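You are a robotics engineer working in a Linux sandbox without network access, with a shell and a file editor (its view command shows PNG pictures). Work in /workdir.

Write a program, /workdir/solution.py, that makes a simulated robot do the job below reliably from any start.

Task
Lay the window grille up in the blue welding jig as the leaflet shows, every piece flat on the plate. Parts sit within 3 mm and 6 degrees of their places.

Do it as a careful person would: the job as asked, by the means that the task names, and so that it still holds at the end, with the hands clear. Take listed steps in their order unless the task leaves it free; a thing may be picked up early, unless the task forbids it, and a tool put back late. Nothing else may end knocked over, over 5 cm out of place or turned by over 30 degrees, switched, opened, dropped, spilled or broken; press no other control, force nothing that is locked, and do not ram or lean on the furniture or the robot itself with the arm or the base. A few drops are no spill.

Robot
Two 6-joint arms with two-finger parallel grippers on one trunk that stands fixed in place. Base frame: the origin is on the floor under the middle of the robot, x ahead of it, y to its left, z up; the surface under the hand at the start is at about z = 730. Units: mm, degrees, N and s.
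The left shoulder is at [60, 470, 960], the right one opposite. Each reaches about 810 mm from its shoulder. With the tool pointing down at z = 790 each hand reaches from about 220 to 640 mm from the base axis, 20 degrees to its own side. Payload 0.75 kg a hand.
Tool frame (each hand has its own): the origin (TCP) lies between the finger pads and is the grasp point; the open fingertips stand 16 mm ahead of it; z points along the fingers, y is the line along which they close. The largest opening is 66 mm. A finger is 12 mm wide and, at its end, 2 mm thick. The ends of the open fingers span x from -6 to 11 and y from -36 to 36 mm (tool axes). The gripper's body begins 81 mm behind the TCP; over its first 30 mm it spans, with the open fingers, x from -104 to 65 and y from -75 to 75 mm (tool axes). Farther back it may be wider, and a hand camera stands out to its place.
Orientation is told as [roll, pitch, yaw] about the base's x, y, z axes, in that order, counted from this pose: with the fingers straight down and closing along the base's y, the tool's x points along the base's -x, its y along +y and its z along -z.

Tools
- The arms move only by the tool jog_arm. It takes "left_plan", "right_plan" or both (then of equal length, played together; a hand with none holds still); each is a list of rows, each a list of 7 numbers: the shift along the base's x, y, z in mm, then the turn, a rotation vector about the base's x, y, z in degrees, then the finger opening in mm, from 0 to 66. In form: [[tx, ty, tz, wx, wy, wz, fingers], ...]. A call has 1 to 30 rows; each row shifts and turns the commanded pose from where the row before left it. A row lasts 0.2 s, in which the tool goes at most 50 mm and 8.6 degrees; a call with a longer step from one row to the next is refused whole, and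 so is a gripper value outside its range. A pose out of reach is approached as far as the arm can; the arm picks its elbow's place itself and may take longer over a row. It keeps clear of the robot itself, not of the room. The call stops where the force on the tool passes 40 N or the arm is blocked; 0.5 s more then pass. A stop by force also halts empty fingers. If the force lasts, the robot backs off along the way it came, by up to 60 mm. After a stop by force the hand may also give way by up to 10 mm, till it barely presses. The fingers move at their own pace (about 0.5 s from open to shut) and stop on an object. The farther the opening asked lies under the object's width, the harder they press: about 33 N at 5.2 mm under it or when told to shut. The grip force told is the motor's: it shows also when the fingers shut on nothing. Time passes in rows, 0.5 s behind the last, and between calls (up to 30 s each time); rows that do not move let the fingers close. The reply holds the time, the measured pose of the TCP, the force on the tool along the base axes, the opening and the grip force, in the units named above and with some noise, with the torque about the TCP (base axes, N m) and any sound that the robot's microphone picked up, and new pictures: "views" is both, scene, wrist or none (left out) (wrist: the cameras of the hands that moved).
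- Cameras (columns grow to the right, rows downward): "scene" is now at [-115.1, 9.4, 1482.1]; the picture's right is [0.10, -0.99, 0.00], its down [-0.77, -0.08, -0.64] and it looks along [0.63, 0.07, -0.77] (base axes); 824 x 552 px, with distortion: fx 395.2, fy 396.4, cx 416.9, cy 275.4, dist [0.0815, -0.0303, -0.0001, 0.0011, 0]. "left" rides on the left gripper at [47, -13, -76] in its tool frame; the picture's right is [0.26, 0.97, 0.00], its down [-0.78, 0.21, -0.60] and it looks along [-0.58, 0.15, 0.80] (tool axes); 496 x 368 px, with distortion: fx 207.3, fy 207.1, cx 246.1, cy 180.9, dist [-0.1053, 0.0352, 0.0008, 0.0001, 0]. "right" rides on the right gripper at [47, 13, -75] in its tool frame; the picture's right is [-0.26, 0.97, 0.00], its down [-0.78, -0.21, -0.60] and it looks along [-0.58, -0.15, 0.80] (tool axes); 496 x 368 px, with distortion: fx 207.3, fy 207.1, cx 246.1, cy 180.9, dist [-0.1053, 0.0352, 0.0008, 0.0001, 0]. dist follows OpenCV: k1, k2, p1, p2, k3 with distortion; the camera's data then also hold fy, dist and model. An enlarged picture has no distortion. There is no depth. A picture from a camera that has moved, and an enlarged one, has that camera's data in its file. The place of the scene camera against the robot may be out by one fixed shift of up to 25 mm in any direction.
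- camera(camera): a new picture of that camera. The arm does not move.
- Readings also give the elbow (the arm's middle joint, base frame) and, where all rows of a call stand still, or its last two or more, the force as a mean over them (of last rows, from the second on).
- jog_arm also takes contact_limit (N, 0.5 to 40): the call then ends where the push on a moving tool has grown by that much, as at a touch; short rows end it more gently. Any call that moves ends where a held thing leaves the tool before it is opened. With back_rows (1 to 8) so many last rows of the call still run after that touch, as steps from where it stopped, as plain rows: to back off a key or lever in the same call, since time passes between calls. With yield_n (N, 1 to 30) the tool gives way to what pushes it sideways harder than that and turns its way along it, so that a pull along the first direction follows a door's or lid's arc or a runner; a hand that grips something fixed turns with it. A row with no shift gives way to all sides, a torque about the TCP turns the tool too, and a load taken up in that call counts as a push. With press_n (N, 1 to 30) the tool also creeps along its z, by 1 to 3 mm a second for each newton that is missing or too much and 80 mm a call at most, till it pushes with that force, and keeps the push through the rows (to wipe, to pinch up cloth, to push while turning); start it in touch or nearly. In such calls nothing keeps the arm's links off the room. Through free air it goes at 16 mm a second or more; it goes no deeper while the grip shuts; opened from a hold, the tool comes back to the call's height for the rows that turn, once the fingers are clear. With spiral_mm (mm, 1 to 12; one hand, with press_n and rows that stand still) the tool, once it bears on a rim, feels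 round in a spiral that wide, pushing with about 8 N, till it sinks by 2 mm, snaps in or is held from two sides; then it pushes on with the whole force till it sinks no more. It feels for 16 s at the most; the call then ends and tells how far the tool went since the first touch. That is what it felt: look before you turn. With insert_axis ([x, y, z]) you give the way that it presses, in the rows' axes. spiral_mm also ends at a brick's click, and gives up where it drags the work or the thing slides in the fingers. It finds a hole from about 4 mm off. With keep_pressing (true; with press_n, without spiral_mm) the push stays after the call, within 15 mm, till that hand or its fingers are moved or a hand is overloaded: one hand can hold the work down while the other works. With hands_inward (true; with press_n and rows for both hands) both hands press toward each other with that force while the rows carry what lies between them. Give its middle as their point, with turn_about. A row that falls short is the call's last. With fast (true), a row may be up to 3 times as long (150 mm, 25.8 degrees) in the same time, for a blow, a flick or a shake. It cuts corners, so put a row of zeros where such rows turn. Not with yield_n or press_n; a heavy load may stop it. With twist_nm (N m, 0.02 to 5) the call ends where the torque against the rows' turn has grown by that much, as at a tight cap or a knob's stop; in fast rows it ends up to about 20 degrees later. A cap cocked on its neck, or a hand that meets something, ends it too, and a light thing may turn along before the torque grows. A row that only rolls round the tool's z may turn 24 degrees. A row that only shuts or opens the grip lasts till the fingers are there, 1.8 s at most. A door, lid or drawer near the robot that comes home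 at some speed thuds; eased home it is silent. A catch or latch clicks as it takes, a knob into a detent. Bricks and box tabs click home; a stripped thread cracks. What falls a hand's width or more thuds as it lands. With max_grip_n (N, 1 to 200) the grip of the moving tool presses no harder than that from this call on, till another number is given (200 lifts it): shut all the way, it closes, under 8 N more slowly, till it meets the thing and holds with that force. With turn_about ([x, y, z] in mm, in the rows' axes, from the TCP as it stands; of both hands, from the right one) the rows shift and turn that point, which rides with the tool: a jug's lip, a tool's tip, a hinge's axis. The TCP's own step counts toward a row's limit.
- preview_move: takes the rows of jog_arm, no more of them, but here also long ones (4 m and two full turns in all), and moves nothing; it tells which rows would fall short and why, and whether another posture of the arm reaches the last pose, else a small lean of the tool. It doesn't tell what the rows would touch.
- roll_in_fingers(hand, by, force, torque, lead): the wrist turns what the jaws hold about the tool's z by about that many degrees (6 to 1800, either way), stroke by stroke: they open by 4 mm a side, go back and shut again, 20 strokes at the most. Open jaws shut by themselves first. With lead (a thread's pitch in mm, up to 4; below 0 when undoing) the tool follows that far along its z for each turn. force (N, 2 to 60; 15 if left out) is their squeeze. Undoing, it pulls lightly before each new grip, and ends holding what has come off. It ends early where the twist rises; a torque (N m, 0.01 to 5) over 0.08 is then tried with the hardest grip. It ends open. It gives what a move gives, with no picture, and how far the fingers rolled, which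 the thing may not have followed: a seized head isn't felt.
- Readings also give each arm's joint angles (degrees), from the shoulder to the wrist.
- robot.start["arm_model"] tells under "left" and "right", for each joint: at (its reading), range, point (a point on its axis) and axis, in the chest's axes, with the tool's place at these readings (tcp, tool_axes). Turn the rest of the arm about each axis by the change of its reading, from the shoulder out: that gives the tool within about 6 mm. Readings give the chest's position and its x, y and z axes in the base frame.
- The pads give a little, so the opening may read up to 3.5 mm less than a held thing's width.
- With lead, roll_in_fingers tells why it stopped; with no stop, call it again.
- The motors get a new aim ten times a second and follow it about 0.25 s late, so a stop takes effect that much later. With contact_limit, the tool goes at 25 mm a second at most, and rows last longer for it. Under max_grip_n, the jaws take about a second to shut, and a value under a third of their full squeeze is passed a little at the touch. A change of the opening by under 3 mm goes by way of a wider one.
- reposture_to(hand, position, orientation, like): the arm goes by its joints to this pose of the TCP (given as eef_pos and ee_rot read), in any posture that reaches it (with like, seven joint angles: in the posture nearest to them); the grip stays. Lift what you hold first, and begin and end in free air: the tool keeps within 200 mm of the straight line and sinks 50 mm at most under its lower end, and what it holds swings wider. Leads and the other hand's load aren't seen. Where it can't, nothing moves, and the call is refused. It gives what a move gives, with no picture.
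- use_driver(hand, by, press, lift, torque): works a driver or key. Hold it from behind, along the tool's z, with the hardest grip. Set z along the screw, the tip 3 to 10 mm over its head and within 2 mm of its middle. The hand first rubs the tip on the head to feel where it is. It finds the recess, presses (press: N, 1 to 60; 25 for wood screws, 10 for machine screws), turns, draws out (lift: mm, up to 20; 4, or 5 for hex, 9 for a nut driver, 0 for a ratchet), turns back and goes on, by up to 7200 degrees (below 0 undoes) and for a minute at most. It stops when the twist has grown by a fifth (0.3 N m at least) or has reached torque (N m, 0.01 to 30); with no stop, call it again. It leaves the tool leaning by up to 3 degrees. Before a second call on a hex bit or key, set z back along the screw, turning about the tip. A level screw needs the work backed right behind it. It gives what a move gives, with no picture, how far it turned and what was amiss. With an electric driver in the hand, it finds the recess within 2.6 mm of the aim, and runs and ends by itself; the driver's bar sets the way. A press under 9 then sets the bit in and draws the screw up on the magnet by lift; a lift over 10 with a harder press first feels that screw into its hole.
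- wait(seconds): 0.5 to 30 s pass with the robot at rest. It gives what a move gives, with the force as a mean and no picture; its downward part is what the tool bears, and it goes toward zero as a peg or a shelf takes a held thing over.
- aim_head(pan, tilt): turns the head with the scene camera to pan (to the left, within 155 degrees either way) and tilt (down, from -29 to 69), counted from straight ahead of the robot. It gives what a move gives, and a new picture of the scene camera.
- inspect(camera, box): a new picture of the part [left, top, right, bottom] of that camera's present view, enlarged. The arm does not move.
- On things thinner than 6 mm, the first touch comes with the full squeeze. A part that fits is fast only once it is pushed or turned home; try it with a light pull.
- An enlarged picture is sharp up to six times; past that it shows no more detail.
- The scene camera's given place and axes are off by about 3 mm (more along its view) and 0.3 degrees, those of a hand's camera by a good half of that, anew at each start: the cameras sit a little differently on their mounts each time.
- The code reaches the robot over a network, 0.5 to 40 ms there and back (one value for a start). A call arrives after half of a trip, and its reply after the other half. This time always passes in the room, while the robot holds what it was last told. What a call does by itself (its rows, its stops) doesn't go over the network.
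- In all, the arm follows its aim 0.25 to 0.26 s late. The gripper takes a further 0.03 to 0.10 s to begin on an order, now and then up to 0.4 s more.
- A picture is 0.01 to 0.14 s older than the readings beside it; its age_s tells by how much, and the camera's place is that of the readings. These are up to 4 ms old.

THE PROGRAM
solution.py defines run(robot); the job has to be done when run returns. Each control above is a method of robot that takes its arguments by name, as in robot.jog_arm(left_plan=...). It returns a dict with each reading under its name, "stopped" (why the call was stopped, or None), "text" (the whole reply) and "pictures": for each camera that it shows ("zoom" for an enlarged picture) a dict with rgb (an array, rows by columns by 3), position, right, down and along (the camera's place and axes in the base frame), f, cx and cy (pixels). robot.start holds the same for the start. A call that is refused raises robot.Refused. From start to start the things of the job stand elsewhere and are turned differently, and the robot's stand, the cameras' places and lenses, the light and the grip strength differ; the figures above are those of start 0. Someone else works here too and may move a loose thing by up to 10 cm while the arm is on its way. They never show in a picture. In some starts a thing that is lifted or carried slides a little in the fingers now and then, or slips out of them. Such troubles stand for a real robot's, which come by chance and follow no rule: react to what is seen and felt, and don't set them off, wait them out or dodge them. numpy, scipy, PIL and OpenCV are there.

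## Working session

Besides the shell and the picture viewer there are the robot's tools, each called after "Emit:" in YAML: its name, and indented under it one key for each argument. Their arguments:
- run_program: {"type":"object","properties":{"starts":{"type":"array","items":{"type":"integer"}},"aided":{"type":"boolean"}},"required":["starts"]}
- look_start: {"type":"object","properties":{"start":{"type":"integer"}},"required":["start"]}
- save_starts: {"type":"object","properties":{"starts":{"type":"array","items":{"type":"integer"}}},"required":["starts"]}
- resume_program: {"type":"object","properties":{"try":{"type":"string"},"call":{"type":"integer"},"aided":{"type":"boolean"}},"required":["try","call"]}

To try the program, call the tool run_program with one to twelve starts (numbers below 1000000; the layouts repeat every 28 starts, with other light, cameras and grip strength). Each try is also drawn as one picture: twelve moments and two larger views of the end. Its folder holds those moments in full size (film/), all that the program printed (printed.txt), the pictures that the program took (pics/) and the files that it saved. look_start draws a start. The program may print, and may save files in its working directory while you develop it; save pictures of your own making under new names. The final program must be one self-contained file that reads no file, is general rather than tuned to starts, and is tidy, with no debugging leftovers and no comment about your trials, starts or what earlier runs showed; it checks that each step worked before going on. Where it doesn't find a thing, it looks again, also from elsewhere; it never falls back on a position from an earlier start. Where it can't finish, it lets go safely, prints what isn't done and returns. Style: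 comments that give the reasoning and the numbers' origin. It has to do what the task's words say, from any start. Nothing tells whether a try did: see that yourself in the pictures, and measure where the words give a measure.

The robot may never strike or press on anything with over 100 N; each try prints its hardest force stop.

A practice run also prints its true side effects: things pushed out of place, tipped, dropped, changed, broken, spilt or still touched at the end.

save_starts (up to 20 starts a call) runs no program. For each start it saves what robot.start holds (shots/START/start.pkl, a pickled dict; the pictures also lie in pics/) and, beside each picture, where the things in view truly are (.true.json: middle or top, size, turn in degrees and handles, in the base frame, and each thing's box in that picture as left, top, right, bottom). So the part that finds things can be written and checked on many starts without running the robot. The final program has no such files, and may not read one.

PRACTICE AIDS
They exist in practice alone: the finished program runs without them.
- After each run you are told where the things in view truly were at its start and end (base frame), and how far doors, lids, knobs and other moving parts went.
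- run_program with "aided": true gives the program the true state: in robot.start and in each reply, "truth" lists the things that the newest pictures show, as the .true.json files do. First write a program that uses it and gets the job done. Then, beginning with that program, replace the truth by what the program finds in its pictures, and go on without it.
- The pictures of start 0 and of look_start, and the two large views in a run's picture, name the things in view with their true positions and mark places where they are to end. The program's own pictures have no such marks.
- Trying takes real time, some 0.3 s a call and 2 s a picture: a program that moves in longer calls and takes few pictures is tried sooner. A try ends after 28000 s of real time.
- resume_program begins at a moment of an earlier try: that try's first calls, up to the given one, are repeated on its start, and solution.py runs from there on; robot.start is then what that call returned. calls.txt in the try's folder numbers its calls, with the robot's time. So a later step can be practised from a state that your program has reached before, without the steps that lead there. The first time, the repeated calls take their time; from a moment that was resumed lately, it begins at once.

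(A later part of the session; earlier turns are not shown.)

```bash
cd /workdir; python3 -c "
import json,pickle
for s in range(12,28):
    T={}
    for c in ['scene','left','right']:
        for t in json.load(open(f'shots/{s}/pics/000_{c}.true.json'))['things']:
            if 'size' not in t: print(t); continue
            T[(t['name'],tuple(t['centre']))]=t
    d=pickle.load(open(f'shots/{s}/start.pkl','rb'))
    print('==',s,d['left_eef_pos'],d['right_eef_pos'],d['head pan, tilt'],d['chest position'])
    for k,t in sorted(T.items()):
        print('  ',t['name'],[int(v) for v in t['centre']],[int(v) for v in t['size']] if 'jig' in t['name'] or 'board' in t['name'] else '',t['yaw'],t['tilt'])
"
```

```text
{'name': 'cloth', 'centre': [402.0, -561.0, 741.0], 'corners': [[333.0, -636.0, 733.0], [443.0, -627.0, 736.0], [463.0, -502.0, 731.0], [326.0, -480.0, 731.0]], 'top_z': 769.0, 'own_corners': [[429.0, -601.0, 731.0], [463.0, -502.0, 731.0], [326.0, -480.0, 731.0], [337.0, -621.0, 733.0]], 'lies_open': 0.54, 'box': [590, 235, 675, 299]}
{'name': 'cloth', 'centre': [402.0, -561.0, 741.0], 'corners': [[333.0, -636.0, 733.0], [443.0, -627.0, 736.0], [463.0, -502.0, 731.0], [326.0, -480.0, 731.0]], 'top_z': 769.0, 'own_corners': [[429.0, -601.0, 731.0], [463.0, -502.0, 731.0], [326.0, -480.0, 731.0], [337.0, -621.0, 733.0]], 'lies_open': 0.54}
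{'name': 'cloth', 'centre': [402.0, -561.0, 741.0], 'corners': [[333.0, -636.0, 733.0], [443.0, -627.0, 736.0], [463.0, -502.0, 731.0], [326.0, -480.0, 731.0]], 'top_z': 769.0, 'own_corners': [[429.0, -601.0, 731.0], [463.0, -502.0, 731.0], [326.0, -480.0, 731.0], [337.0, -621.0, 733.0]], 'lies_open': 0.54, 'box': [274, 8, 381, 122]}
== 12 [351.8, 226.3, 1025.0] [356.3, -678.7, 1033.0] [-7.7, 53.1] [-0.1, -0.1, 960.1]
   brass oval [409, -336, 752]  -150.0 0
   brass oval [758, -292, 752]  134.0 0
   brass square [414, -52, 752]  -24.0 0
   brass square [670, -349, 752]  99.0 0
   long mitred tube [463, 307, 752]  -90.0 0
   long mitred tube [699, 401, 752]  -96.0 0
   round hoop [317, -165, 740]  44.0 0
   round hoop [330, 46, 740]  -148.0 0
   round hoop [532, -425, 750]  7.0 27
   round hoop [562, -186, 752]  20.0 0
   short mitred tube [390, 326, 752]  107.0 0
   short mitred tube [610, 353, 752]  92.0 0
   square-cut tube [338, 146, 749]  33.0 7
   square-cut tube [515, 307, 752]  -90.0 0
   welding jig [578, 10, 754] [290, 250, 24] -90.0 0
== 13 [327.7, 133.8, 1058.2] [343.5, -238.2, 1041.9] [-3.1, 53.9] [-0.1, 0.1, 959.9]
   brass oval [372, -67, 752]  -71.0 0
   brass oval [701, -284, 752]  6.0 0
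   brass square [356, -346, 750]  -117.0 25
   brass square [501, -247, 752]  -175.0 0
   long mitred tube [463, 257, 752]  -90.0 0
   long mitred tube [673, 257, 752]  -90.0 0
   round hoop [371, 44, 752]  -126.0 0
   round hoop [377, -221, 752]  42.0 0
   round hoop [507, -420, 752]  -71.0 0
   round hoop [638, -478, 749]  49.0 24
   short mitred tube [352, 321, 750]  71.0 14
   short mitred tube [568, 257, 752]  -90.0 0
   square-cut tube [515, 257, 752]  -90.0 0
   square-cut tube [620, 257, 752]  -90.0 0
   welding jig [607, -56, 754] [290, 250, 24] -175.0 0
   white job board [563, -40, 736] [860, 400, 12] -90.0 0
== 14 [382.4, 168.0, 975.7] [319.3, -151.3, 1057.0] [3.8, 43.5] [0.2, -0.2, 959.9]
   brass oval [319, -130, 740]  74.0 0
   brass oval [543, -367, 752]  -78.0 0
   brass square [372, 23, 752]  119.0 0
   brass square [738, -305, 752]  -114.0 0
   long mitred tube [463, 307, 752]  -90.0 0
   long mitred tube [716, 354, 752]  64.0 0
   round hoop [404, -382, 752]  66.0 0
   round hoop [439, -297, 752]  -118.0 0
   round hoop [580, -462, 740]  81.0 0
   round hoop [731, -198, 752]  -49.0 0
   short mitred tube [347, 300, 749]  -118.0 11
   short mitred tube [568, 307, 752]  -90.0 0
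   square-cut tube [515, 307, 752]  -90.0 0
   square-cut tube [620, 307, 752]  -90.0 0
   welding jig [577, 27, 754] [290, 250, 24] -10.0 0
   white job board [563, 10, 736] [860, 400, 12] -90.0 0
== 15 [272.1, 100.2, 1063.7] [393.7, -134.9, 973.2] [-6.5, 54.3] [0.1, 0.1, 960.1]
   brass oval [513, -200, 752]  -90.0 0
   brass oval [585, -287, 752]  83.0 0
   brass square [353, -311, 749]  53.0 21
   brass square [451, -355, 752]  77.0 0
   long mitred tube [463, 307, 752]  -90.0 0
   long mitred tube [673, 307, 752]  -90.0 0
   round hoop [315, -147, 740]  -121.0 0
   round hoop [542, -379, 752]  -13.0 0
   round hoop [612, -459, 740]  -97.0 0
   round hoop [750, -287, 752]  106.0 0
   short mitred tube [413, 307, 752]  -90.0 0
   short mitred tube [568, 307, 752]  -90.0 0
   square-cut tube [343, 267, 740]  97.0 0
   square-cut tube [759, 321, 752]  102.0 0
   welding jig [531, -7, 754] [290, 250, 24] -8.0 0
   white job board [563, 10, 736] [860, 400, 12] -90.0 0
== 16 [319.6, 152.2, 1028.9] [320.0, -150.0, 1035.6] [-5.2, 45.8] [0.0, -0.1, 960.1]
   brass oval [385, -142, 752]  -12.0 0
   brass oval [567, -390, 752]  13.0 0
   brass square [402, -330, 752]  -109.0 0
   brass square [474, -398, 752]  -2.0 0
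   long mitred tube [333, 316, 740]  -100.0 0
   long mitred tube [637, 340, 752]  88.0 0
   round hoop [385, -255, 752]  15.0 0
   round hoop [403, -19, 752]  -35.0 0
   round hoop [493, -266, 752]  -59.0 0
   round hoop [682, -398, 752]  -18.0 0
   short mitred tube [392, 262, 752]  -93.0 0
   short mitred tube [590, 395, 752]  89.0 0
   square-cut tube [472, 298, 752]  100.0 0
   square-cut tube [735, 248, 752]  -77.0 0
   welding jig [578, 10, 754] [290, 250, 24] -90.0 0
   white job board [563, 10, 736] [860, 400, 12] -90.0 0
== 17 [339.2, 700.8, 1025.7] [365.6, -201.5, 1021.4] [1.5, 54.0] [-0.0, 0.1, 960.0]
   brass oval [369, -58, 752]  164.0 0
   brass oval [612, -228, 752]  -149.0 0
   brass square [452, -392, 752]  111.0 0
   brass square [609, -311, 752]  -3.0 0
   long mitred tube [353, 382, 750]  -125.0 9
   long mitred tube [673, 307, 752]  -90.0 0
   round hoop [333, -328, 740]  -76.0 0
   round hoop [543, -334, 752]  -5.0 0
   round hoop [649, -376, 752]  13.0 0
   round hoop [714, -236, 752]  90.0 0
   short mitred tube [568, 307, 752]  -90.0 0
   short mitred tube [611, 333, 752]  88.0 0
   square-cut tube [356, 116, 751]  149.0 9
   square-cut tube [730, 294, 752]  84.0 0
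   welding jig [578, 10, 754] [290, 250, 24] -90.0 0
   white job board [563, 10, 736] [860, 400, 12] -90.0 0
== 18 [314.4, 163.7, 1072.2] [335.0, -108.6, 1007.8] [-1.4, 46.1] [0.1, -0.1, 960.1]
   brass oval [322, -195, 740]  -61.0 0
   brass oval [609, -273, 752]  28.0 0
   brass square [354, -115, 749]  -119.0 23
   brass square [665, -385, 752]  86.0 0
   long mitred tube [463, 307, 752]  -90.0 0
   long mitred tube [714, 373, 752]  -79.0 0
   round hoop [356, -287, 750]  -125.0 25
   round hoop [510, -237, 752]  4.0 0
   round hoop [514, -343, 752]  -59.0 0
   round hoop [760, -270, 752]  57.0 0
   short mitred tube [403, 119, 752]  -93.0 0
   short mitred tube [421, 332, 752]  -89.0 0
   square-cut tube [328, 188, 740]  -77.0 0
   square-cut tube [629, 388, 752]  -97.0 0
   welding jig [578, 10, 754] [290, 250, 24] -90.0 0
   white job board [563, 10, 736] [860, 400, 12] -90.0 0
== 19 [335.9, 110.2, 1030.5] [265.7, -114.9, 1066.7] [2.0, 46.8] [-0.0, 0.1, 959.9]
   brass oval [332, -314, 740]  -166.0 0
   brass oval [768, -326, 751]  95.0 17
   brass square [314, -151, 740]  -141.0 0
   brass square [496, -222, 752]  -174.0 0
   long mitred tube [353, 5, 750]  73.0 13
   long mitred tube [680, 324, 752]  -81.0 0
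   round hoop [413, -422, 752]  -120.0 0
   round hoop [420, -281, 752]  154.0 0
   round hoop [526, -339, 752]  138.0 0
   round hoop [687, -234, 752]  -103.0 0
   short mitred tube [375, 345, 752]  -108.0 0
   short mitred tube [568, 257, 752]  -90.0 0
   square-cut tube [482, 215, 752]  -110.0 0
   square-cut tube [620, 257, 752]  -90.0 0
   welding jig [578, -40, 754] [290, 250, 24] -90.0 0
   white job board [563, -40, 736] [860, 400, 12] -90.0 0
== 20 [314.1, 164.8, 1053.6] [334.8, -112.0, 1046.8] [-4.0, 60.6] [-0.1, -0.1, 960.1]
   brass oval [327, -160, 746]  -91.0 9
   brass oval [467, -383, 752]  23.0 0
   brass square [494, -215, 752]  9.0 0
   brass square [568, -313, 752]  -51.0 0
   long mitred tube [463, 307, 752]  -90.0 0
   long mitred tube [673, 307, 752]  -90.0 0
   round hoop [372, -300, 752]  54.0 0
   round hoop [401, -78, 752]  -6.0 0
   round hoop [572, -426, 750]  133.0 27
   round hoop [698, -303, 752]  -138.0 0
   short mitred tube [333, 125, 748]  -50.0 8
   short mitred tube [336, 330, 740]  -90.0 90
   square-cut tube [620, 307, 752]  -90.0 0
   square-cut tube [743, 272, 752]  -82.0 0
   welding jig [578, 10, 754] [290, 250, 24] -90.0 0
   white job board [563, 10, 736] [860, 400, 12] -90.0 0
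== 21 [321.8, 147.5, 1012.0] [260.9, -125.3, 1073.1] [8.5, 45.1] [-0.1, 0.1, 960.1]
   brass oval [369, 54, 752]  17.0 0
   brass oval [684, -297, 752]  -81.0 0
   brass square [576, -357, 752]  80.0 0
   brass square [577, -454, 740]  96.0 0
   long mitred tube [463, 307, 752]  -90.0 0
   long mitred tube [648, 372, 752]  75.0 0
   round hoop [331, -118, 740]  -24.0 0
   round hoop [343, -233, 747]  -29.0 16
   round hoop [530, -222, 752]  88.0 0
   round hoop [659, -411, 752]  3.0 0
   short mitred tube [322, 320, 740]  -83.0 0
   short mitred tube [568, 307, 752]  -90.0 0
   square-cut tube [401, 198, 752]  -87.0 0
   square-cut tube [770, 322, 751]  43.0 10
   welding jig [578, 10, 754] [290, 250, 24] -90.0 0
   white job board [563, 10, 736] [860, 400, 12] -90.0 0
== 22 [277.2, 82.6, 1049.9] [334.5, -251.5, 1056.9] [-1.8, 50.2] [-0.1, -0.0, 960.1]
   brass oval [343, -183, 748]  -89.0 12
   brass oval [595, -387, 752]  51.0 0
   brass square [377, -295, 752]  -132.0 0
   brass square [380, -409, 752]  -83.0 0
   long mitred tube [463, 207, 752]  -90.0 0
   long mitred tube [645, 187, 752]  91.0 0
   round hoop [448, -494, 752]  -164.0 0
   round hoop [473, -402, 752]  -65.0 0
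   round hoop [595, -525, 750]  19.0 27
   round hoop [729, -283, 752]  -31.0 0
   short mitred tube [345, 213, 750]  -38.0 8
   short mitred tube [565, 266, 752]  -90.0 0
   square-cut tube [374, -55, 752]  78.0 0
   square-cut tube [726, 289, 752]  75.0 0
   welding jig [578, -90, 754] [290, 250, 24] -90.0 0
   white job board [563, -90, 736] [860, 400, 12] -90.0 0
== 23 [307.1, 176.8, 1077.8] [329.2, -127.1, 1014.3] [7.3, 46.9] [0.1, -0.2, 959.9]
   brass oval [352, 11, 749]  -152.0 19
   brass oval [724, -364, 752]  -164.0 0
   brass square [321, -180, 740]  154.0 0
   brass square [422, -210, 752]  102.0 0
   long mitred tube [495, 332, 752]  72.0 0
   long mitred tube [733, 292, 752]  86.0 0
   round hoop [331, -300, 740]  -155.0 0
   round hoop [504, -320, 752]  26.0 0
   round hoop [585, -408, 752]  -147.0 0
   round hoop [707, -270, 752]  -22.0 0
   short mitred tube [393, 201, 752]  -78.0 0
   short mitred tube [568, 307, 752]  -90.0 0
   square-cut tube [333, 258, 740]  -91.0 0
   square-cut tube [628, 246, 752]  -109.0 0
   welding jig [578, 10, 754] [290, 250, 24] -90.0 0
   white job board [563, 10, 736] [860, 400, 12] -90.0 0
== 24 [339.5, 97.9, 1041.5] [373.9, -185.5, 1007.9] [-5.1, 51.0] [0.1, -0.0, 959.9]
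   brass oval [349, -101, 749]  106.0 14
   brass oval [623, -561, 740]  -4.0 0
   brass square [399, -285, 752]  -78.0 0
   brass square [579, -406, 752]  169.0 0
   long mitred tube [345, 152, 748]  -105.0 14
   long mitred tube [699, 231, 752]  95.0 0
   round hoop [348, -412, 747]  73.0 18
   round hoop [517, -484, 752]  -142.0 0
   round hoop [582, -321, 752]  152.0 0
   round hoop [715, -348, 752]  110.0 0
   short mitred tube [413, 207, 752]  -90.0 0
   short mitred tube [568, 207, 752]  -90.0 0
   square-cut tube [501, 300, 752]  -66.0 0
   square-cut tube [620, 207, 752]  -90.0 0
   welding jig [628, -105, 754] [290, 250, 24] -89.0 0
   white job board [563, -90, 736] [860, 400, 12] -90.0 0
== 25 [329.7, 125.4, 993.3] [275.8, -84.7, 1049.6] [5.6, 52.6] [-0.1, 0.0, 960.0]
   brass oval [539, -295, 752]  90.0 0
   brass oval [743, -310, 752]  -93.0 0
   brass square [322, -224, 740]  31.0 0
   brass square [354, -341, 748]  -90.0 31
   long mitred tube [463, 307, 752]  -90.0 0
   long mitred tube [715, 376, 752]  -123.0 0
   round hoop [350, 19, 748]  150.0 20
   round hoop [402, -105, 752]  -69.0 0
   round hoop [527, -430, 749]  78.0 22
   round hoop [647, -280, 752]  -120.0 0
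   short mitred tube [413, 307, 752]  -90.0 0
   short mitred tube [568, 307, 752]  -90.0 0
   square-cut tube [376, 295, 752]  94.0 0
   square-cut tube [517, 271, 752]  -85.0 0
   welding jig [578, 10, 754] [290, 250, 24] -90.0 0
   white job board [563, 10, 736] [860, 400, 12] -90.0 0
== 26 [270.4, 103.7, 1069.3] [311.2, -166.9, 1040.5] [6.8, 51.3] [0.1, -0.2, 960.0]
   brass oval [321, -136, 740]  32.0 0
   brass oval [630, -503, 746]  -163.0 10
   brass square [392, -350, 752]  13.0 0
   brass square [589, -259, 752]  9.0 0
   long mitred tube [320, 244, 740]  103.0 0
   long mitred tube [694, 290, 752]  -102.0 0
   round hoop [500, -383, 752]  109.0 0
   round hoop [580, -355, 752]  -178.0 0
   round hoop [677, -232, 752]  86.0 0
   round hoop [750, -341, 752]  -178.0 0
   short mitred tube [420, 281, 752]  -111.0 0
   short mitred tube [521, 334, 752]  95.0 0
   square-cut tube [338, 38, 747]  114.0 11
   square-cut tube [620, 257, 752]  -90.0 0
   welding jig [587, -49, 754] [290, 250, 24] -7.0 0
   white job board [563, -40, 736] [860, 400, 12] -90.0 0
== 27 [387.2, 155.9, 951.4] [374.6, -183.4, 1008.6] [-10.8, 45.5] [0.1, 0.0, 960.0]
   brass oval [400, -10, 752]  -26.0 0
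   brass oval [664, -368, 752]  -162.0 0
   brass square [489, -205, 752]  70.0 0
   brass square [616, -268, 752]  -123.0 0
   long mitred tube [465, 324, 752]  -97.0 0
   long mitred tube [673, 307, 752]  -90.0 0
   round hoop [393, -381, 752]  157.0 0
   round hoop [406, 130, 752]  3.0 0
   round hoop [538, -357, 752]  130.0 0
   round hoop [670, -189, 752]  -102.0 0
   short mitred tube [315, 236, 740]  105.0 0
   short mitred tube [571, 276, 752]  -97.0 0
   square-cut tube [515, 307, 752]  -90.0 0
   square-cut tube [731, 371, 752]  90.0 0
   welding jig [578, 10, 754] [290, 250, 24] -90.0 0
   white job board [563, 10, 736] [860, 400, 12] -90.0 0
```

```bash
cd /workdir; cat > solution.py <<'EOF'
import numpy as np
def run(robot):
    s=robot.start
    L=np.array(s['left_eef_pos']);R=np.array(s['right_eef_pos'])
    tl=np.array([300,520,1050.]);tr=np.array([300,-520,1050.])
    n=12
    r=robot.jog_arm(left_plan=[[*((tl-L)/n),0,0,0,66]]*n,right_plan=[[*((tr-R)/n),0,0,0,66]]*n,views='none')
    print(r['text'])
    r=robot.aim_head(pan=0,tilt=42)
    print(r['text'])
    p=r['pictures']['scene']
    def proj(X):
        d=np.array(X)-p['position']
        return p['cx']+p['f']*d@p['right']/(d@p['along']),p['cy']+p['f']*d@p['down']/(d@p['along'])
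    u,v=proj([800,10,880])
    print(u,v)
    r=robot.inspect(camera='scene',box=[int(u-110),int(v-80),int(u+110),int(v+80)])
    print(r['text']); print({k:(v if k!='rgb' else v.shape) for k,v in r['pictures']['zoom'].items()})
    for du in (-45,45):
        for dv in (-35,35):
            r=robot.inspect(camera='scene',box=[int(u+du-55),int(v+dv-40),int(u+du+55),int(v+dv+40)])
    u,v=proj([578,10,750])
    r=robot.inspect(camera='scene',box=[int(u-80),int(v-55),int(u+80),int(v+55)])
    print({k:(v if k!='rgb' else v.shape) for k,v in r['pictures']['zoom'].items()})
    u,v=proj([540,320,750])
    r=robot.inspect(camera='scene',box=[int(u-100),int(v-75),int(u+100),int(v+75)])
    u,v=proj([540,-300,750])
    r=robot.inspect(camera='scene',box=[int(u-100),int(v-75),int(u+100),int(v+75)])
EOF
```

```text
(no output)
```

Emit:
run_program:
  starts: [0]
  aided: true

```text
start 0: the program ran to its end; ended at 4 s after 10 calls; force stops 0; side effects: none; picture: runs/004_start0/film.png
truly, at the start (base frame, mm): welding jig middle [578.0, 10.0, 754.0], turned -90.0 degrees; long mitred tube middle [713.0, 346.0, 752.0], turned -98.0 degrees; long mitred tube middle [469.0, 375.0, 752.0], turned 89.0 degrees; short mitred tube middle [562.0, 340.0, 752.0], turned -91.0 degrees; short mitred tube middle [374.0, 232.0, 752.0], turned 61.0 degrees; square-cut tube middle [620.0, 307.0, 752.0], turned -90.0 degrees; square-cut tube middle [663.0, 359.0, 752.0], turned -89.0 degrees; round hoop middle [410.0, -357.0, 752.0], turned -23.0 degrees; round hoop middle [657.0, -373.0, 752.0], turned 86.0 degrees; round hoop middle [496.0, -428.0, 749.0], turned -14.0 degrees; round hoop middle [619.0, -453.0, 740.0], turned -22.0 degrees; brass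 square middle [381.0, 8.0, 752.0], turned -133.0 degrees; brass square middle [597.0, -243.0, 752.0], turned 115.0 degrees; brass oval middle [320.0, -95.0, 740.0], turned -29.0 degrees; brass oval middle [512.0, -181.0, 752.0], turned 86.0 degrees; white job board middle [563.0, 10.0, 736.0], turned -90.0 degrees
truly, at the end (base frame, mm): welding jig middle [578.0, 10.0, 754.0], turned -90.0 degrees; long mitred tube middle [713.0, 346.0, 752.0], turned -98.0 degrees; long mitred tube middle [469.0, 375.0, 752.0], turned 89.0 degrees; short mitred tube middle [562.0, 340.0, 752.0], turned -91.0 degrees; short mitred tube middle [374.0, 232.0, 752.0], turned 61.0 degrees; square-cut tube middle [620.0, 307.0, 752.0], turned -90.0 degrees; square-cut tube middle [663.0, 359.0, 752.0], turned -89.0 degrees; round hoop middle [410.0, -357.0, 752.0], turned -23.0 degrees; round hoop middle [657.0, -373.0, 752.0], turned 86.0 degrees; round hoop middle [496.0, -428.0, 749.0], turned -14.0 degrees; round hoop middle [619.0, -453.0, 740.0], turned -22.0 degrees; brass square middle [381.0, 8.0, 752.0], turned -133.0 degrees; brass square middle [597.0, -243.0, 752.0], turned 115.0 degrees; brass oval middle [320.0, -95.0, 740.0], turned -29.0 degrees; brass oval middle [512.0, -181.0, 752.0], turned 86.0 degrees; cloth middle [402.0, -561.0, 741.0], its own corners [[429.0, -601.0, 731.0], [463.0, -502.0, 731.0], [326.0, -480.0, 731.0], [337.0, -621.0, 733.0]], 54% lying open
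time: 3.0
left_eef_pos: [299.7, 517.5, 1050.7]
left_ee_rot: [-0.3, 1.3, 0.0]
left_wrist_force: [2.0, -0.1, -2.7]
left_wrist_torque: [0.06, -0.08, 0.11]
left_gripper_width: 66.2
left_grip_force: 0.1
left_joint angles: [-11.2, -20.8, 0.0, 112.9, 0.1, 89.2, -11.3]
left_elbow: [8.0, 458.1, 1263.5]
right_eef_pos: [297.2, -520.1, 1054.3]
right_ee_rot: [0.3, 1.1, 0.1]
right_wrist_force: [-4.5, 1.4, -3.2]
right_wrist_torque: [0.06, 0.12, -0.06]
right_gripper_width: 66.0
right_grip_force: 0.0
right_joint angles: [-12.0, -21.3, 0.0, 112.7, 0.1, 89.9, -12.2]
right_elbow: [9.3, -458.7, 1260.2]
left joints allow a turn about the tool's z of: [160.0, -180.0]
right joints allow a turn about the tool's z of: [180.0, -160.0]
chest position: [-0.1, 0.1, 960.1]
chest axes: [[1.0, 0.0, 0.0], [0.0, 1.0, 0.0], [0.0, 0.0, 1.0]]
head pan, tilt: [5.9, 50.5]
time: 4.1
left_eef_pos: [299.5, 517.6, 1051.2]
left_ee_rot: [-0.3, 1.2, -0.1]
left_wrist_force: [2.3, -1.1, -1.6]
left_wrist_torque: [0.06, -0.08, 0.09]
left_gripper_width: 66.2
left_grip_force: 0.0
left_joint angles: [-11.3, -20.9, 0.0, 112.9, 0.1, 89.3, -11.4]
left_elbow: [8.0, 458.1, 1263.5]
right_eef_pos: [297.5, -520.2, 1054.3]
right_ee_rot: [0.3, 1.1, 0.3]
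right_wrist_force: [-3.8, 0.8, -3.6]
right_wrist_torque: [0.02, 0.11, -0.1]
right_gripper_width: 66.0
right_grip_force: 0.1
right_joint angles: [-12.0, -21.2, 0.0, 112.6, 0.1, 89.8, -12.3]
right_elbow: [9.3, -458.7, 1260.2]
chest position: [-0.1, 0.1, 960.1]
chest axes: [[1.0, 0.0, 0.0], [0.0, 1.0, 0.0], [0.0, 0.0, 1.0]]
head pan, tilt: [0.0, 41.9]
413.1592451179839 222.28424591833786
3.47 times; it has an f, cx and cy of its own
{'position': array([-104.7,    0. , 1496.7]), 'right': array([-3.e-04, -1.e+00,  0.e+00]), 'down': array([-6.683e-01,  2.000e-04, -7.439e-01]), 'along': array([ 7.439e-01, -2.000e-04, -6.683e-01]), 'f': 1371.0, 'cx': 425.5, 'cy': 457.3, 'age_s': 0.034, 'rgb': (549, 824, 3)}
{'position': array([-1.0470e+02, -1.0000e-01,  1.4967e+03]), 'right': array([-3.e-04, -1.e+00,  0.e+00]), 'down': array([-6.682e-01,  2.000e-04, -7.439e-01]), 'along': array([ 7.439e-01, -2.000e-04, -6.682e-01]), 'f': 1986.7, 'cx': 436.7, 'cy': 82.3, 'age_s': 0.017, 'rgb': (549, 824, 3)}
```

```bash
cd /workdir; ls -R runs/004_start0; cat runs/004_start0/calls.txt
```

```text
runs/004_start0:
calls.txt
film
film.png
pics
printed.txt
solution.py

runs/004_start0/film:
00_0s.png
01_0s.png
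02_0s.png
03_4s.png
04_4s.png
05_4s.png
06_4s.png
07_4s.png
08_4s.png
09_4s.png
10_4s.png
11_4s.png

runs/004_start0/pics:
000_left.json
000_left.png
000_right.json
000_right.png
000_scene.json
000_scene.png
002_scene.json
002_scene.png
003_zoom.json
003_zoom.png
004_zoom.json
004_zoom.png
005_zoom.json
005_zoom.png
006_zoom.json
006_zoom.png
007_zoom.json
007_zoom.png
008_zoom.json
008_zoom.png
009_zoom.json
009_zoom.png
010_zoom.json
010_zoom.png
1 3.0 s jog_arm
2 4.1 s aim_head
3 4.1 s inspect
4 4.1 s inspect
5 4.2 s inspect
6 4.2 s inspect
7 4.2 s inspect
8 4.2 s inspect
9 4.3 s inspect
10 4.3 s inspect
```

View /workdir/runs/004_start0/film.png

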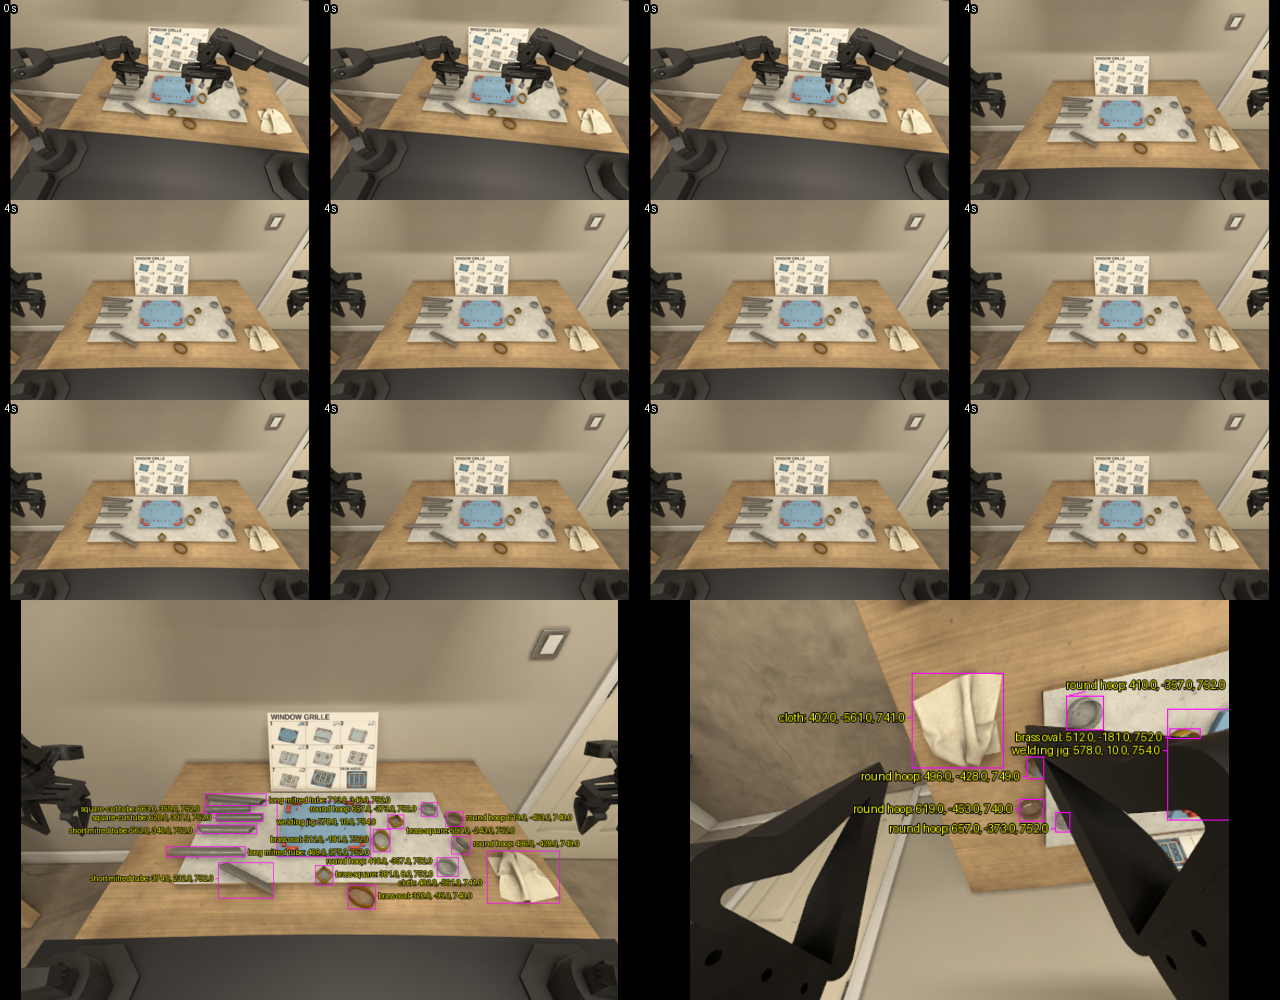

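View /workdir/runs/004_start0/pics/003_zoom.png

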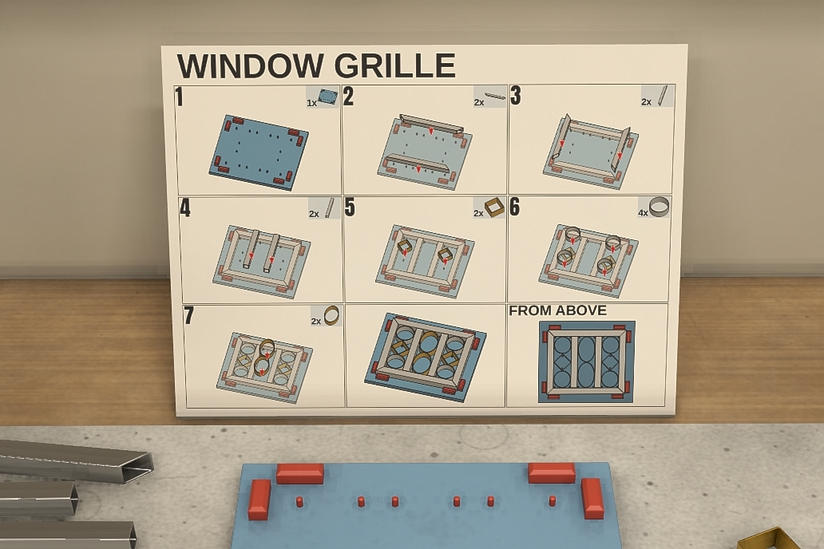

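View /workdir/runs/004_start0/pics/008_zoom.png

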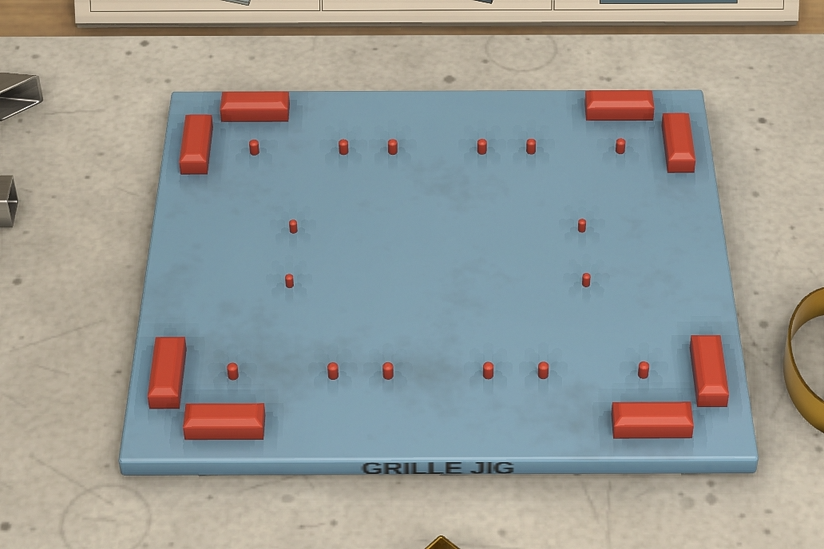

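View /workdir/runs/004_start0/pics/009_zoom.png

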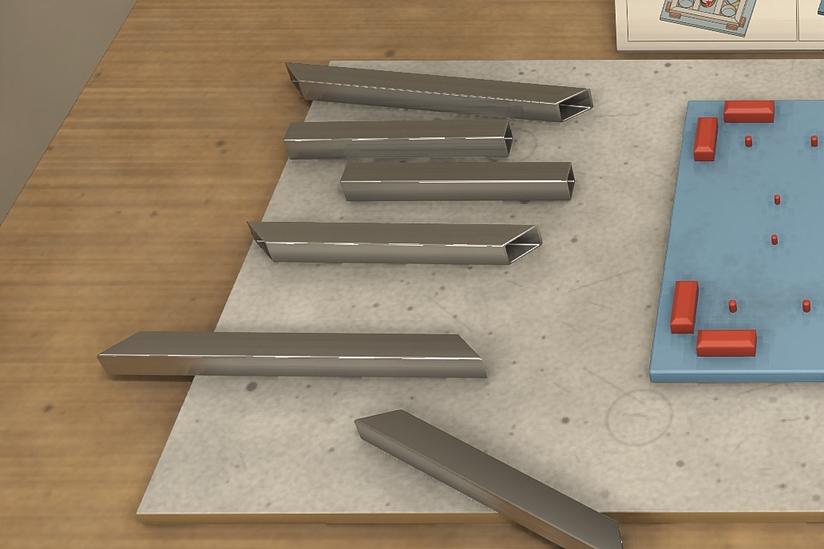

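View /workdir/runs/004_start0/pics/010_zoom.png

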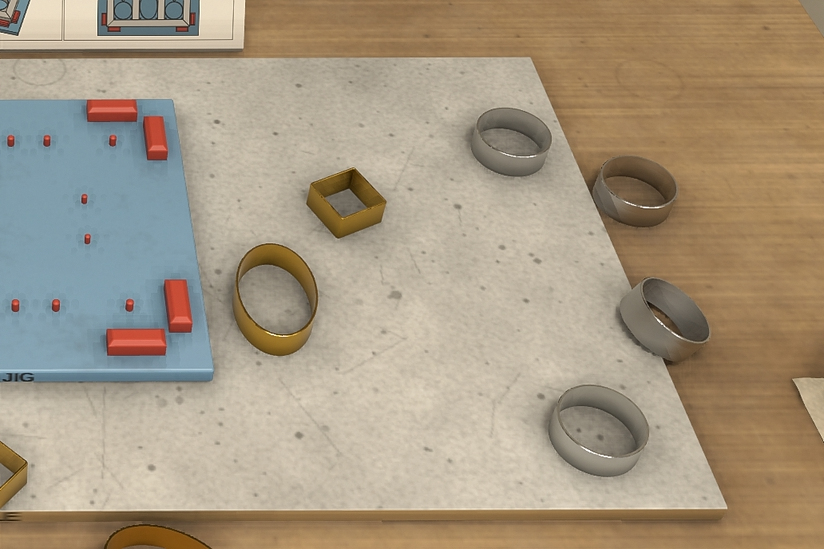

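View /workdir/runs/004_start0/pics/007_zoom.png

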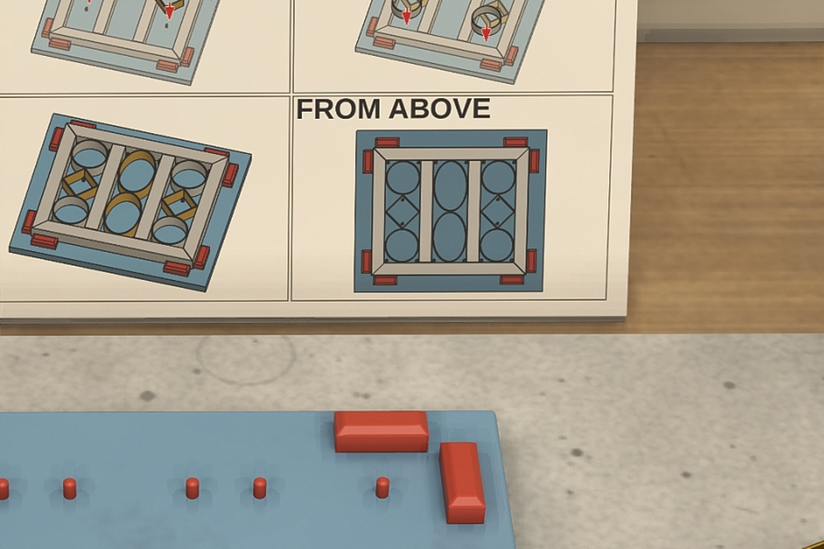

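View /workdir/runs/004_start0/pics/006_zoom.png

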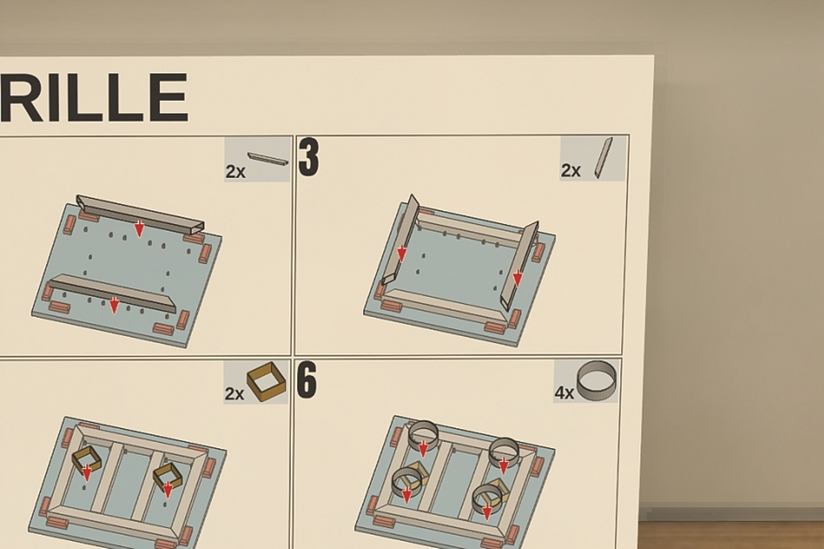

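View /workdir/runs/004_start0/pics/005_zoom.png

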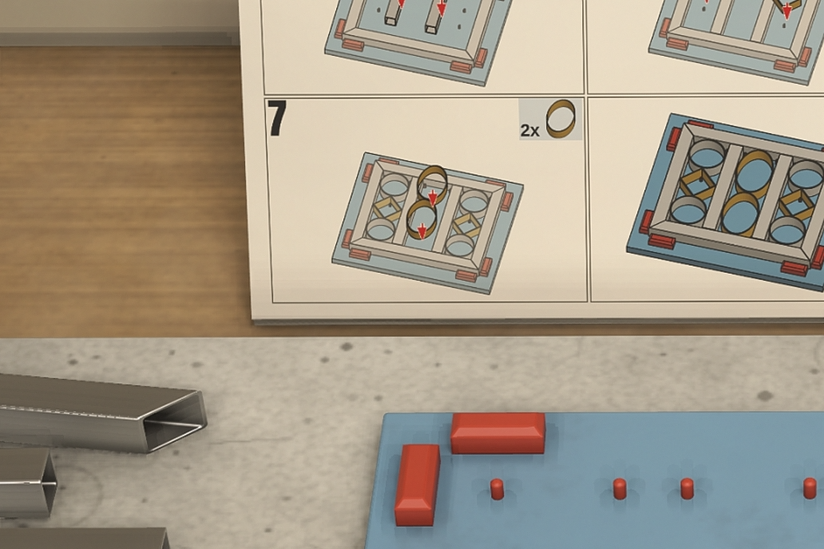

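```bash
mkdir -p /workdir/dev && cd /workdir/dev && cat > base0.py <<'EOF'
import numpy as np, pickle, time
from scipy.spatial.transform import Rotation as Rot
R0=np.diag([-1.,1,-1])
def rv(v): return Rot.from_rotvec(np.radians(v)).as_matrix()
def torv(R): return np.degrees(Rot.from_matrix(R).as_rotvec())
def rpy(a): return Rot.from_euler('xyz',a,degrees=True).as_matrix()@R0
def tool(yaw,lean=0,roll=0):
    # yaw: heading of tool's -x; lean: fingers point forward along the heading
    return rv([0,0,yaw])@rv([roll,0,0])@rv([0,-lean,0])@R0
LOG=[]
class Rb:
    def __init__(s,robot):
        s.r=robot; s.last=robot.start
        s.cmd={h:[np.array(s.last[h+'_eef_pos']),rpy(s.last[h+'_ee_rot']),66.] for h in('left','right')}
    def call(s,name,**k):
        r=getattr(s.r,name)(**k)
        if 'left_eef_pos' in r: s.last=r
        LOG.append((name,k,{h:[np.copy(x) for x in s.cmd[h]] for h in s.cmd},r))
        return r
    def pose(s,h): return np.array(s.last[h+'_eef_pos']),rpy(s.last[h+'_ee_rot'])
    def rows(s,h,p,R,g,n):
        p0,R0_,g0=s.cmd[h]
        p=p0 if p is None else np.array(p,float); R=R0_ if R is None else R; g=g0 if g is None else g
        w=torv(R@R0_.T); s.cmd[h]=[p,R,g]
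        return [[*((p-p0)/n),*(w/n),g]]*n
    def move(s,h,p=None,R=None,g=None,step=40,hold=0,n=1,**k):
        p0,R0_,g0=s.cmd[h]
        if p is not None: n=max(n,int(np.ceil(np.linalg.norm(p-p0)/step)))
        if R is not None: n=max(n,int(np.ceil(np.linalg.norm(torv(R@R0_.T))/8)))
        rows=s.rows(h,p,R,g,n); rows=rows+[[0]*6+[rows[0][6]]]*hold
        k.setdefault('views','none')
        while rows:
            r=s.call('jog_arm',**{h+'_plan':rows[:30]},**k); rows=rows[30:]
            if r['stopped']: print('STOPPED',r['stopped']); break
        return r
    def show(s,h,tag=''):
        p,R=s.pose(h); c=s.cmd[h]
        print(tag,'t',s.last['time'],'p',p,'err',np.round(p-c[0],1),np.round(torv(R@c[1].T),1),'F',s.last[h+'_wrist_force'],'w',s.last[h+'_gripper_width'],s.last[h+'_grip_force'])
def dump(): pickle.dump(LOG,open('log.pkl','wb'))
EOF
cat > e1.py <<'EOF'
def run(robot):
    b=Rb(robot)
    t0=time.time()
    b.move('right',[300,-520,1050],tool(0)); b.show('right')
    poses=[([470,120,860],tool(-40,0)),([520,80,860],tool(-40,20)),([560,40,850],tool(-40,35)),([500,100,800],tool(-90,20)),([470,60,800],tool(0,20)),([450,150,900],tool(-40,-15))]
    for p,R in poses:
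        r=b.move('left',p,R,views='wrist'); b.show('left','pose')
        b.call('inspect',camera='left',box=[0,0,496,368])
        z=b.call('inspect',camera='left',box=[124,60,372,244]); print(z['text'],z['pictures']['zoom']['rgb'].shape,z['pictures']['zoom']['f'])
    print(time.time()-t0)
    p=np.array([480,100,830.]);R=tool(-40,15)
    b.move('left',p,R); b.show('left','base')
    b.call('wait',seconds=1); b.show('left','wait')
    for ax in range(3):
        for sg in (1,-1):
            for i in range(7):
                p[ax]+=sg*1.0
                b.move('left',p); b.show('left','ax%d %d'%(ax,sg))
    print(time.time()-t0)
    b.move('left',g=0,hold=2,views='wrist'); b.show('left','shut')
    b.move('left',g=20,hold=2,views='wrist'); b.show('left','20')
    dump()
EOF
cat base0.py e1.py > ../solution.py
```

```text
(no output)
```

Emit:
run_program:
  starts: [2]

```text
start 2: the program ran to its end; ended at 50 s after 65 calls; force stops 0; side effects: none; picture: runs/005_start2/film.png
truly, at the start (base frame, mm): welding jig middle [578.0, 10.0, 754.0], turned -90.0 degrees; long mitred tube middle [673.0, 307.0, 752.0], turned -90.0 degrees; long mitred tube middle [330.0, 243.0, 747.0], turned 73.0 degrees; short mitred tube middle [568.0, 307.0, 752.0], turned -90.0 degrees; short mitred tube middle [425.0, 280.0, 752.0], turned -92.0 degrees; square-cut tube middle [729.0, 253.0, 752.0], turned 101.0 degrees; square-cut tube middle [476.0, 319.0, 752.0], turned 85.0 degrees; round hoop middle [378.0, -225.0, 752.0], turned 136.0 degrees; round hoop middle [607.0, -455.0, 740.0], turned -161.0 degrees; round hoop middle [526.0, -296.0, 752.0], turned -103.0 degrees; round hoop middle [721.0, -300.0, 752.0], turned -71.0 degrees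; brass square middle [464.0, -364.0, 752.0], turned 109.0 degrees; brass square middle [591.0, -364.0, 752.0], turned -170.0 degrees; brass oval middle [323.0, 33.0, 740.0], turned 79.0 degrees; brass oval middle [623.0, -226.0, 752.0], turned 46.0 degrees; white job board middle [563.0, 10.0, 736.0], turned -90.0 degrees
truly, at the end (base frame, mm): welding jig middle [578.0, 10.0, 754.0], turned -90.0 degrees; long mitred tube middle [673.0, 307.0, 752.0], turned -90.0 degrees; long mitred tube middle [330.0, 243.0, 747.0], turned 73.0 degrees; short mitred tube middle [568.0, 307.0, 752.0], turned -90.0 degrees; short mitred tube middle [425.0, 280.0, 752.0], turned -92.0 degrees; square-cut tube middle [729.0, 253.0, 752.0], turned 101.0 degrees; square-cut tube middle [476.0, 319.0, 752.0], turned 85.0 degrees; round hoop middle [378.0, -225.0, 752.0], turned 136.0 degrees; round hoop middle [607.0, -455.0, 740.0], turned -161.0 degrees; round hoop middle [526.0, -296.0, 752.0], turned -103.0 degrees; round hoop middle [721.0, -300.0, 752.0], turned -71.0 degrees; brass square middle [464.0, -364.0, 752.0], turned 109.0 degrees; brass square middle [591.0, -364.0, 752.0], turned -170.0 degrees; brass oval middle [323.0, 33.0, 740.0], turned 79.0 degrees; brass oval middle [623.0, -226.0, 752.0], turned 46.0 degrees; white job board middle [563.0, 10.0, 736.0], turned -90.0 degrees
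 [ 0.5  1.7 -0.5] F [9.3, -8.7, -5.0] w 66.1 0.1
ax1 -1 t 32.3 p [475.  109.2 818.1] err [ -5.    3.2 -11.9] [ 0.5  1.7 -0.5] F [4.6, -5.8, -4.0] w 66.1 0.0
ax1 -1 t 33.1 p [475.  109.2 818.2] err [ -5.    4.2 -11.8] [ 0.5  1.7 -0.5] F [6.4, -5.2, -4.6] w 66.1 0.1
ax1 -1 t 33.8 p [474.7 109.5 818.3] err [ -5.3   5.5 -11.7] [ 0.6  1.7 -0.5] F [1.3, -1.2, -3.4] w 66.1 0.1
ax1 -1 t 34.5 p [474.5 109.6 818.6] err [ -5.5   6.6 -11.4] [ 0.6  1.8 -0.4] F [-1.1, 1.0, -4.0] w 66.1 0.0
ax1 -1 t 35.2 p [475.3 108.7 819.9] err [ -4.7   6.7 -10.1] [ 0.5  1.7 -0.3] F [-1.9, 3.6, -3.2] w 66.1 0.0
ax1 -1 t 35.9 p [475.8 108.  820.7] err [-4.2  7.  -9.3] [ 0.5  1.7 -0.2] F [-2.4, 4.2, -2.0] w 66.1 0.0
ax1 -1 t 36.7 p [476.6 107.4 822. ] err [-3.4  7.4 -8. ] [ 0.4  1.5 -0.2] F [-3.7, 3.7, -1.7] w 66.1 0.1
ax2 1 t 37.4 p [476.9 106.8 823.3] err [-3.1  6.8 -7.7] [ 0.4  1.5 -0.1] F [-4.5, 3.7, -2.5] w 66.1 0.0
ax2 1 t 38.1 p [476.7 106.7 823.4] err [-3.3  6.7 -8.6] [ 0.4  1.5 -0.1] F [0.2, -0.6, -3.0] w 66.1 0.0
ax2 1 t 38.8 p [476.5 106.8 823.5] err [-3.5  6.8 -9.5] [ 0.4  1.6 -0.1] F [-2.5, 3.4, -2.6] w 66.1 0.1
ax2 1 t 39.5 p [476.5 106.8 823.3] err [ -3.5   6.8 -10.7] [ 0.5  1.7 -0.1] F [-2.2, 3.4, -2.3] w 66.1 0.1
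ax2 1 t 40.3 p [476.5 106.7 823.5] err [ -3.5   6.7 -11.5] [ 0.4  1.6 -0.1] F [-1.0, 2.8, -2.3] w 66.1 0.0
ax2 1 t 41.0 p [476.2 106.8 823.5] err [ -3.8   6.8 -12.5] [ 0.5  1.7 -0.1] F [3.4, -1.9, -2.8] w 66.1 0.1
ax2 1 t 41.7 p [475.9 107.3 824.1] err [ -4.1   7.3 -12.9] [ 0.7  1.9 -0.1] F [0.6, -0.3, -4.3] w 66.1 0.1
ax2 -1 t 42.4 p [475.9 107.2 824.3] err [ -4.1   7.2 -11.7] [ 0.6  1.8 -0.1] F [2.0, -1.0, -4.2] w 66.1 0.0
ax2 -1 t 43.1 p [476.4 106.8 824.6] err [ -3.6   6.8 -10.4] [ 0.6  1.7 -0.1] F [1.7, 0.1, -2.5] w 66.1 0.0
ax2 -1 t 43.9 p [476.7 106.2 825. ] err [-3.3  6.2 -9. ] [ 0.4  1.6 -0.1] F [-0.6, 1.6, -1.2] w 66.1 0.2
ax2 -1 t 44.6 p [477.1 105.9 825.5] err [-2.9  5.9 -7.5] [ 0.3  1.4 -0.1] F [2.3, -1.8, -0.8] w 66.1 0.1
ax2 -1 t 45.3 p [477.1 105.8 825.6] err [-2.9  5.8 -6.4] [ 0.3  1.4 -0.2] F [-1.3, 1.8, -0.9] w 66.1 0.0
ax2 -1 t 46.0 p [478.2 104.7 825.7] err [-1.8  4.7 -5.3] [ 0.1  1.1 -0.2] F [2.8, -2.0, -0.6] w 66.1 0.0
ax2 -1 t 46.7 p [478.1 104.7 825.7] err [-1.9  4.7 -4.3] [ 0.1  1.1 -0.2] F [-2.1, 2.0, -0.4] w 66.1 0.1
38.77580142021179
shut t 48.3 p [478.7 104.3 825.8] err [-1.3  4.3 -4.2] [-0.1  1.  -0.1] F [0.2, 0.0, 0.5] w 0.0 15.6
20 t 49.6 p [478.6 103.6 825.6] err [-1.4  3.6 -4.4] [-0.3  1.   0.1] F [-0.8, -0.6, -0.4] w 19.9 0.0
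```

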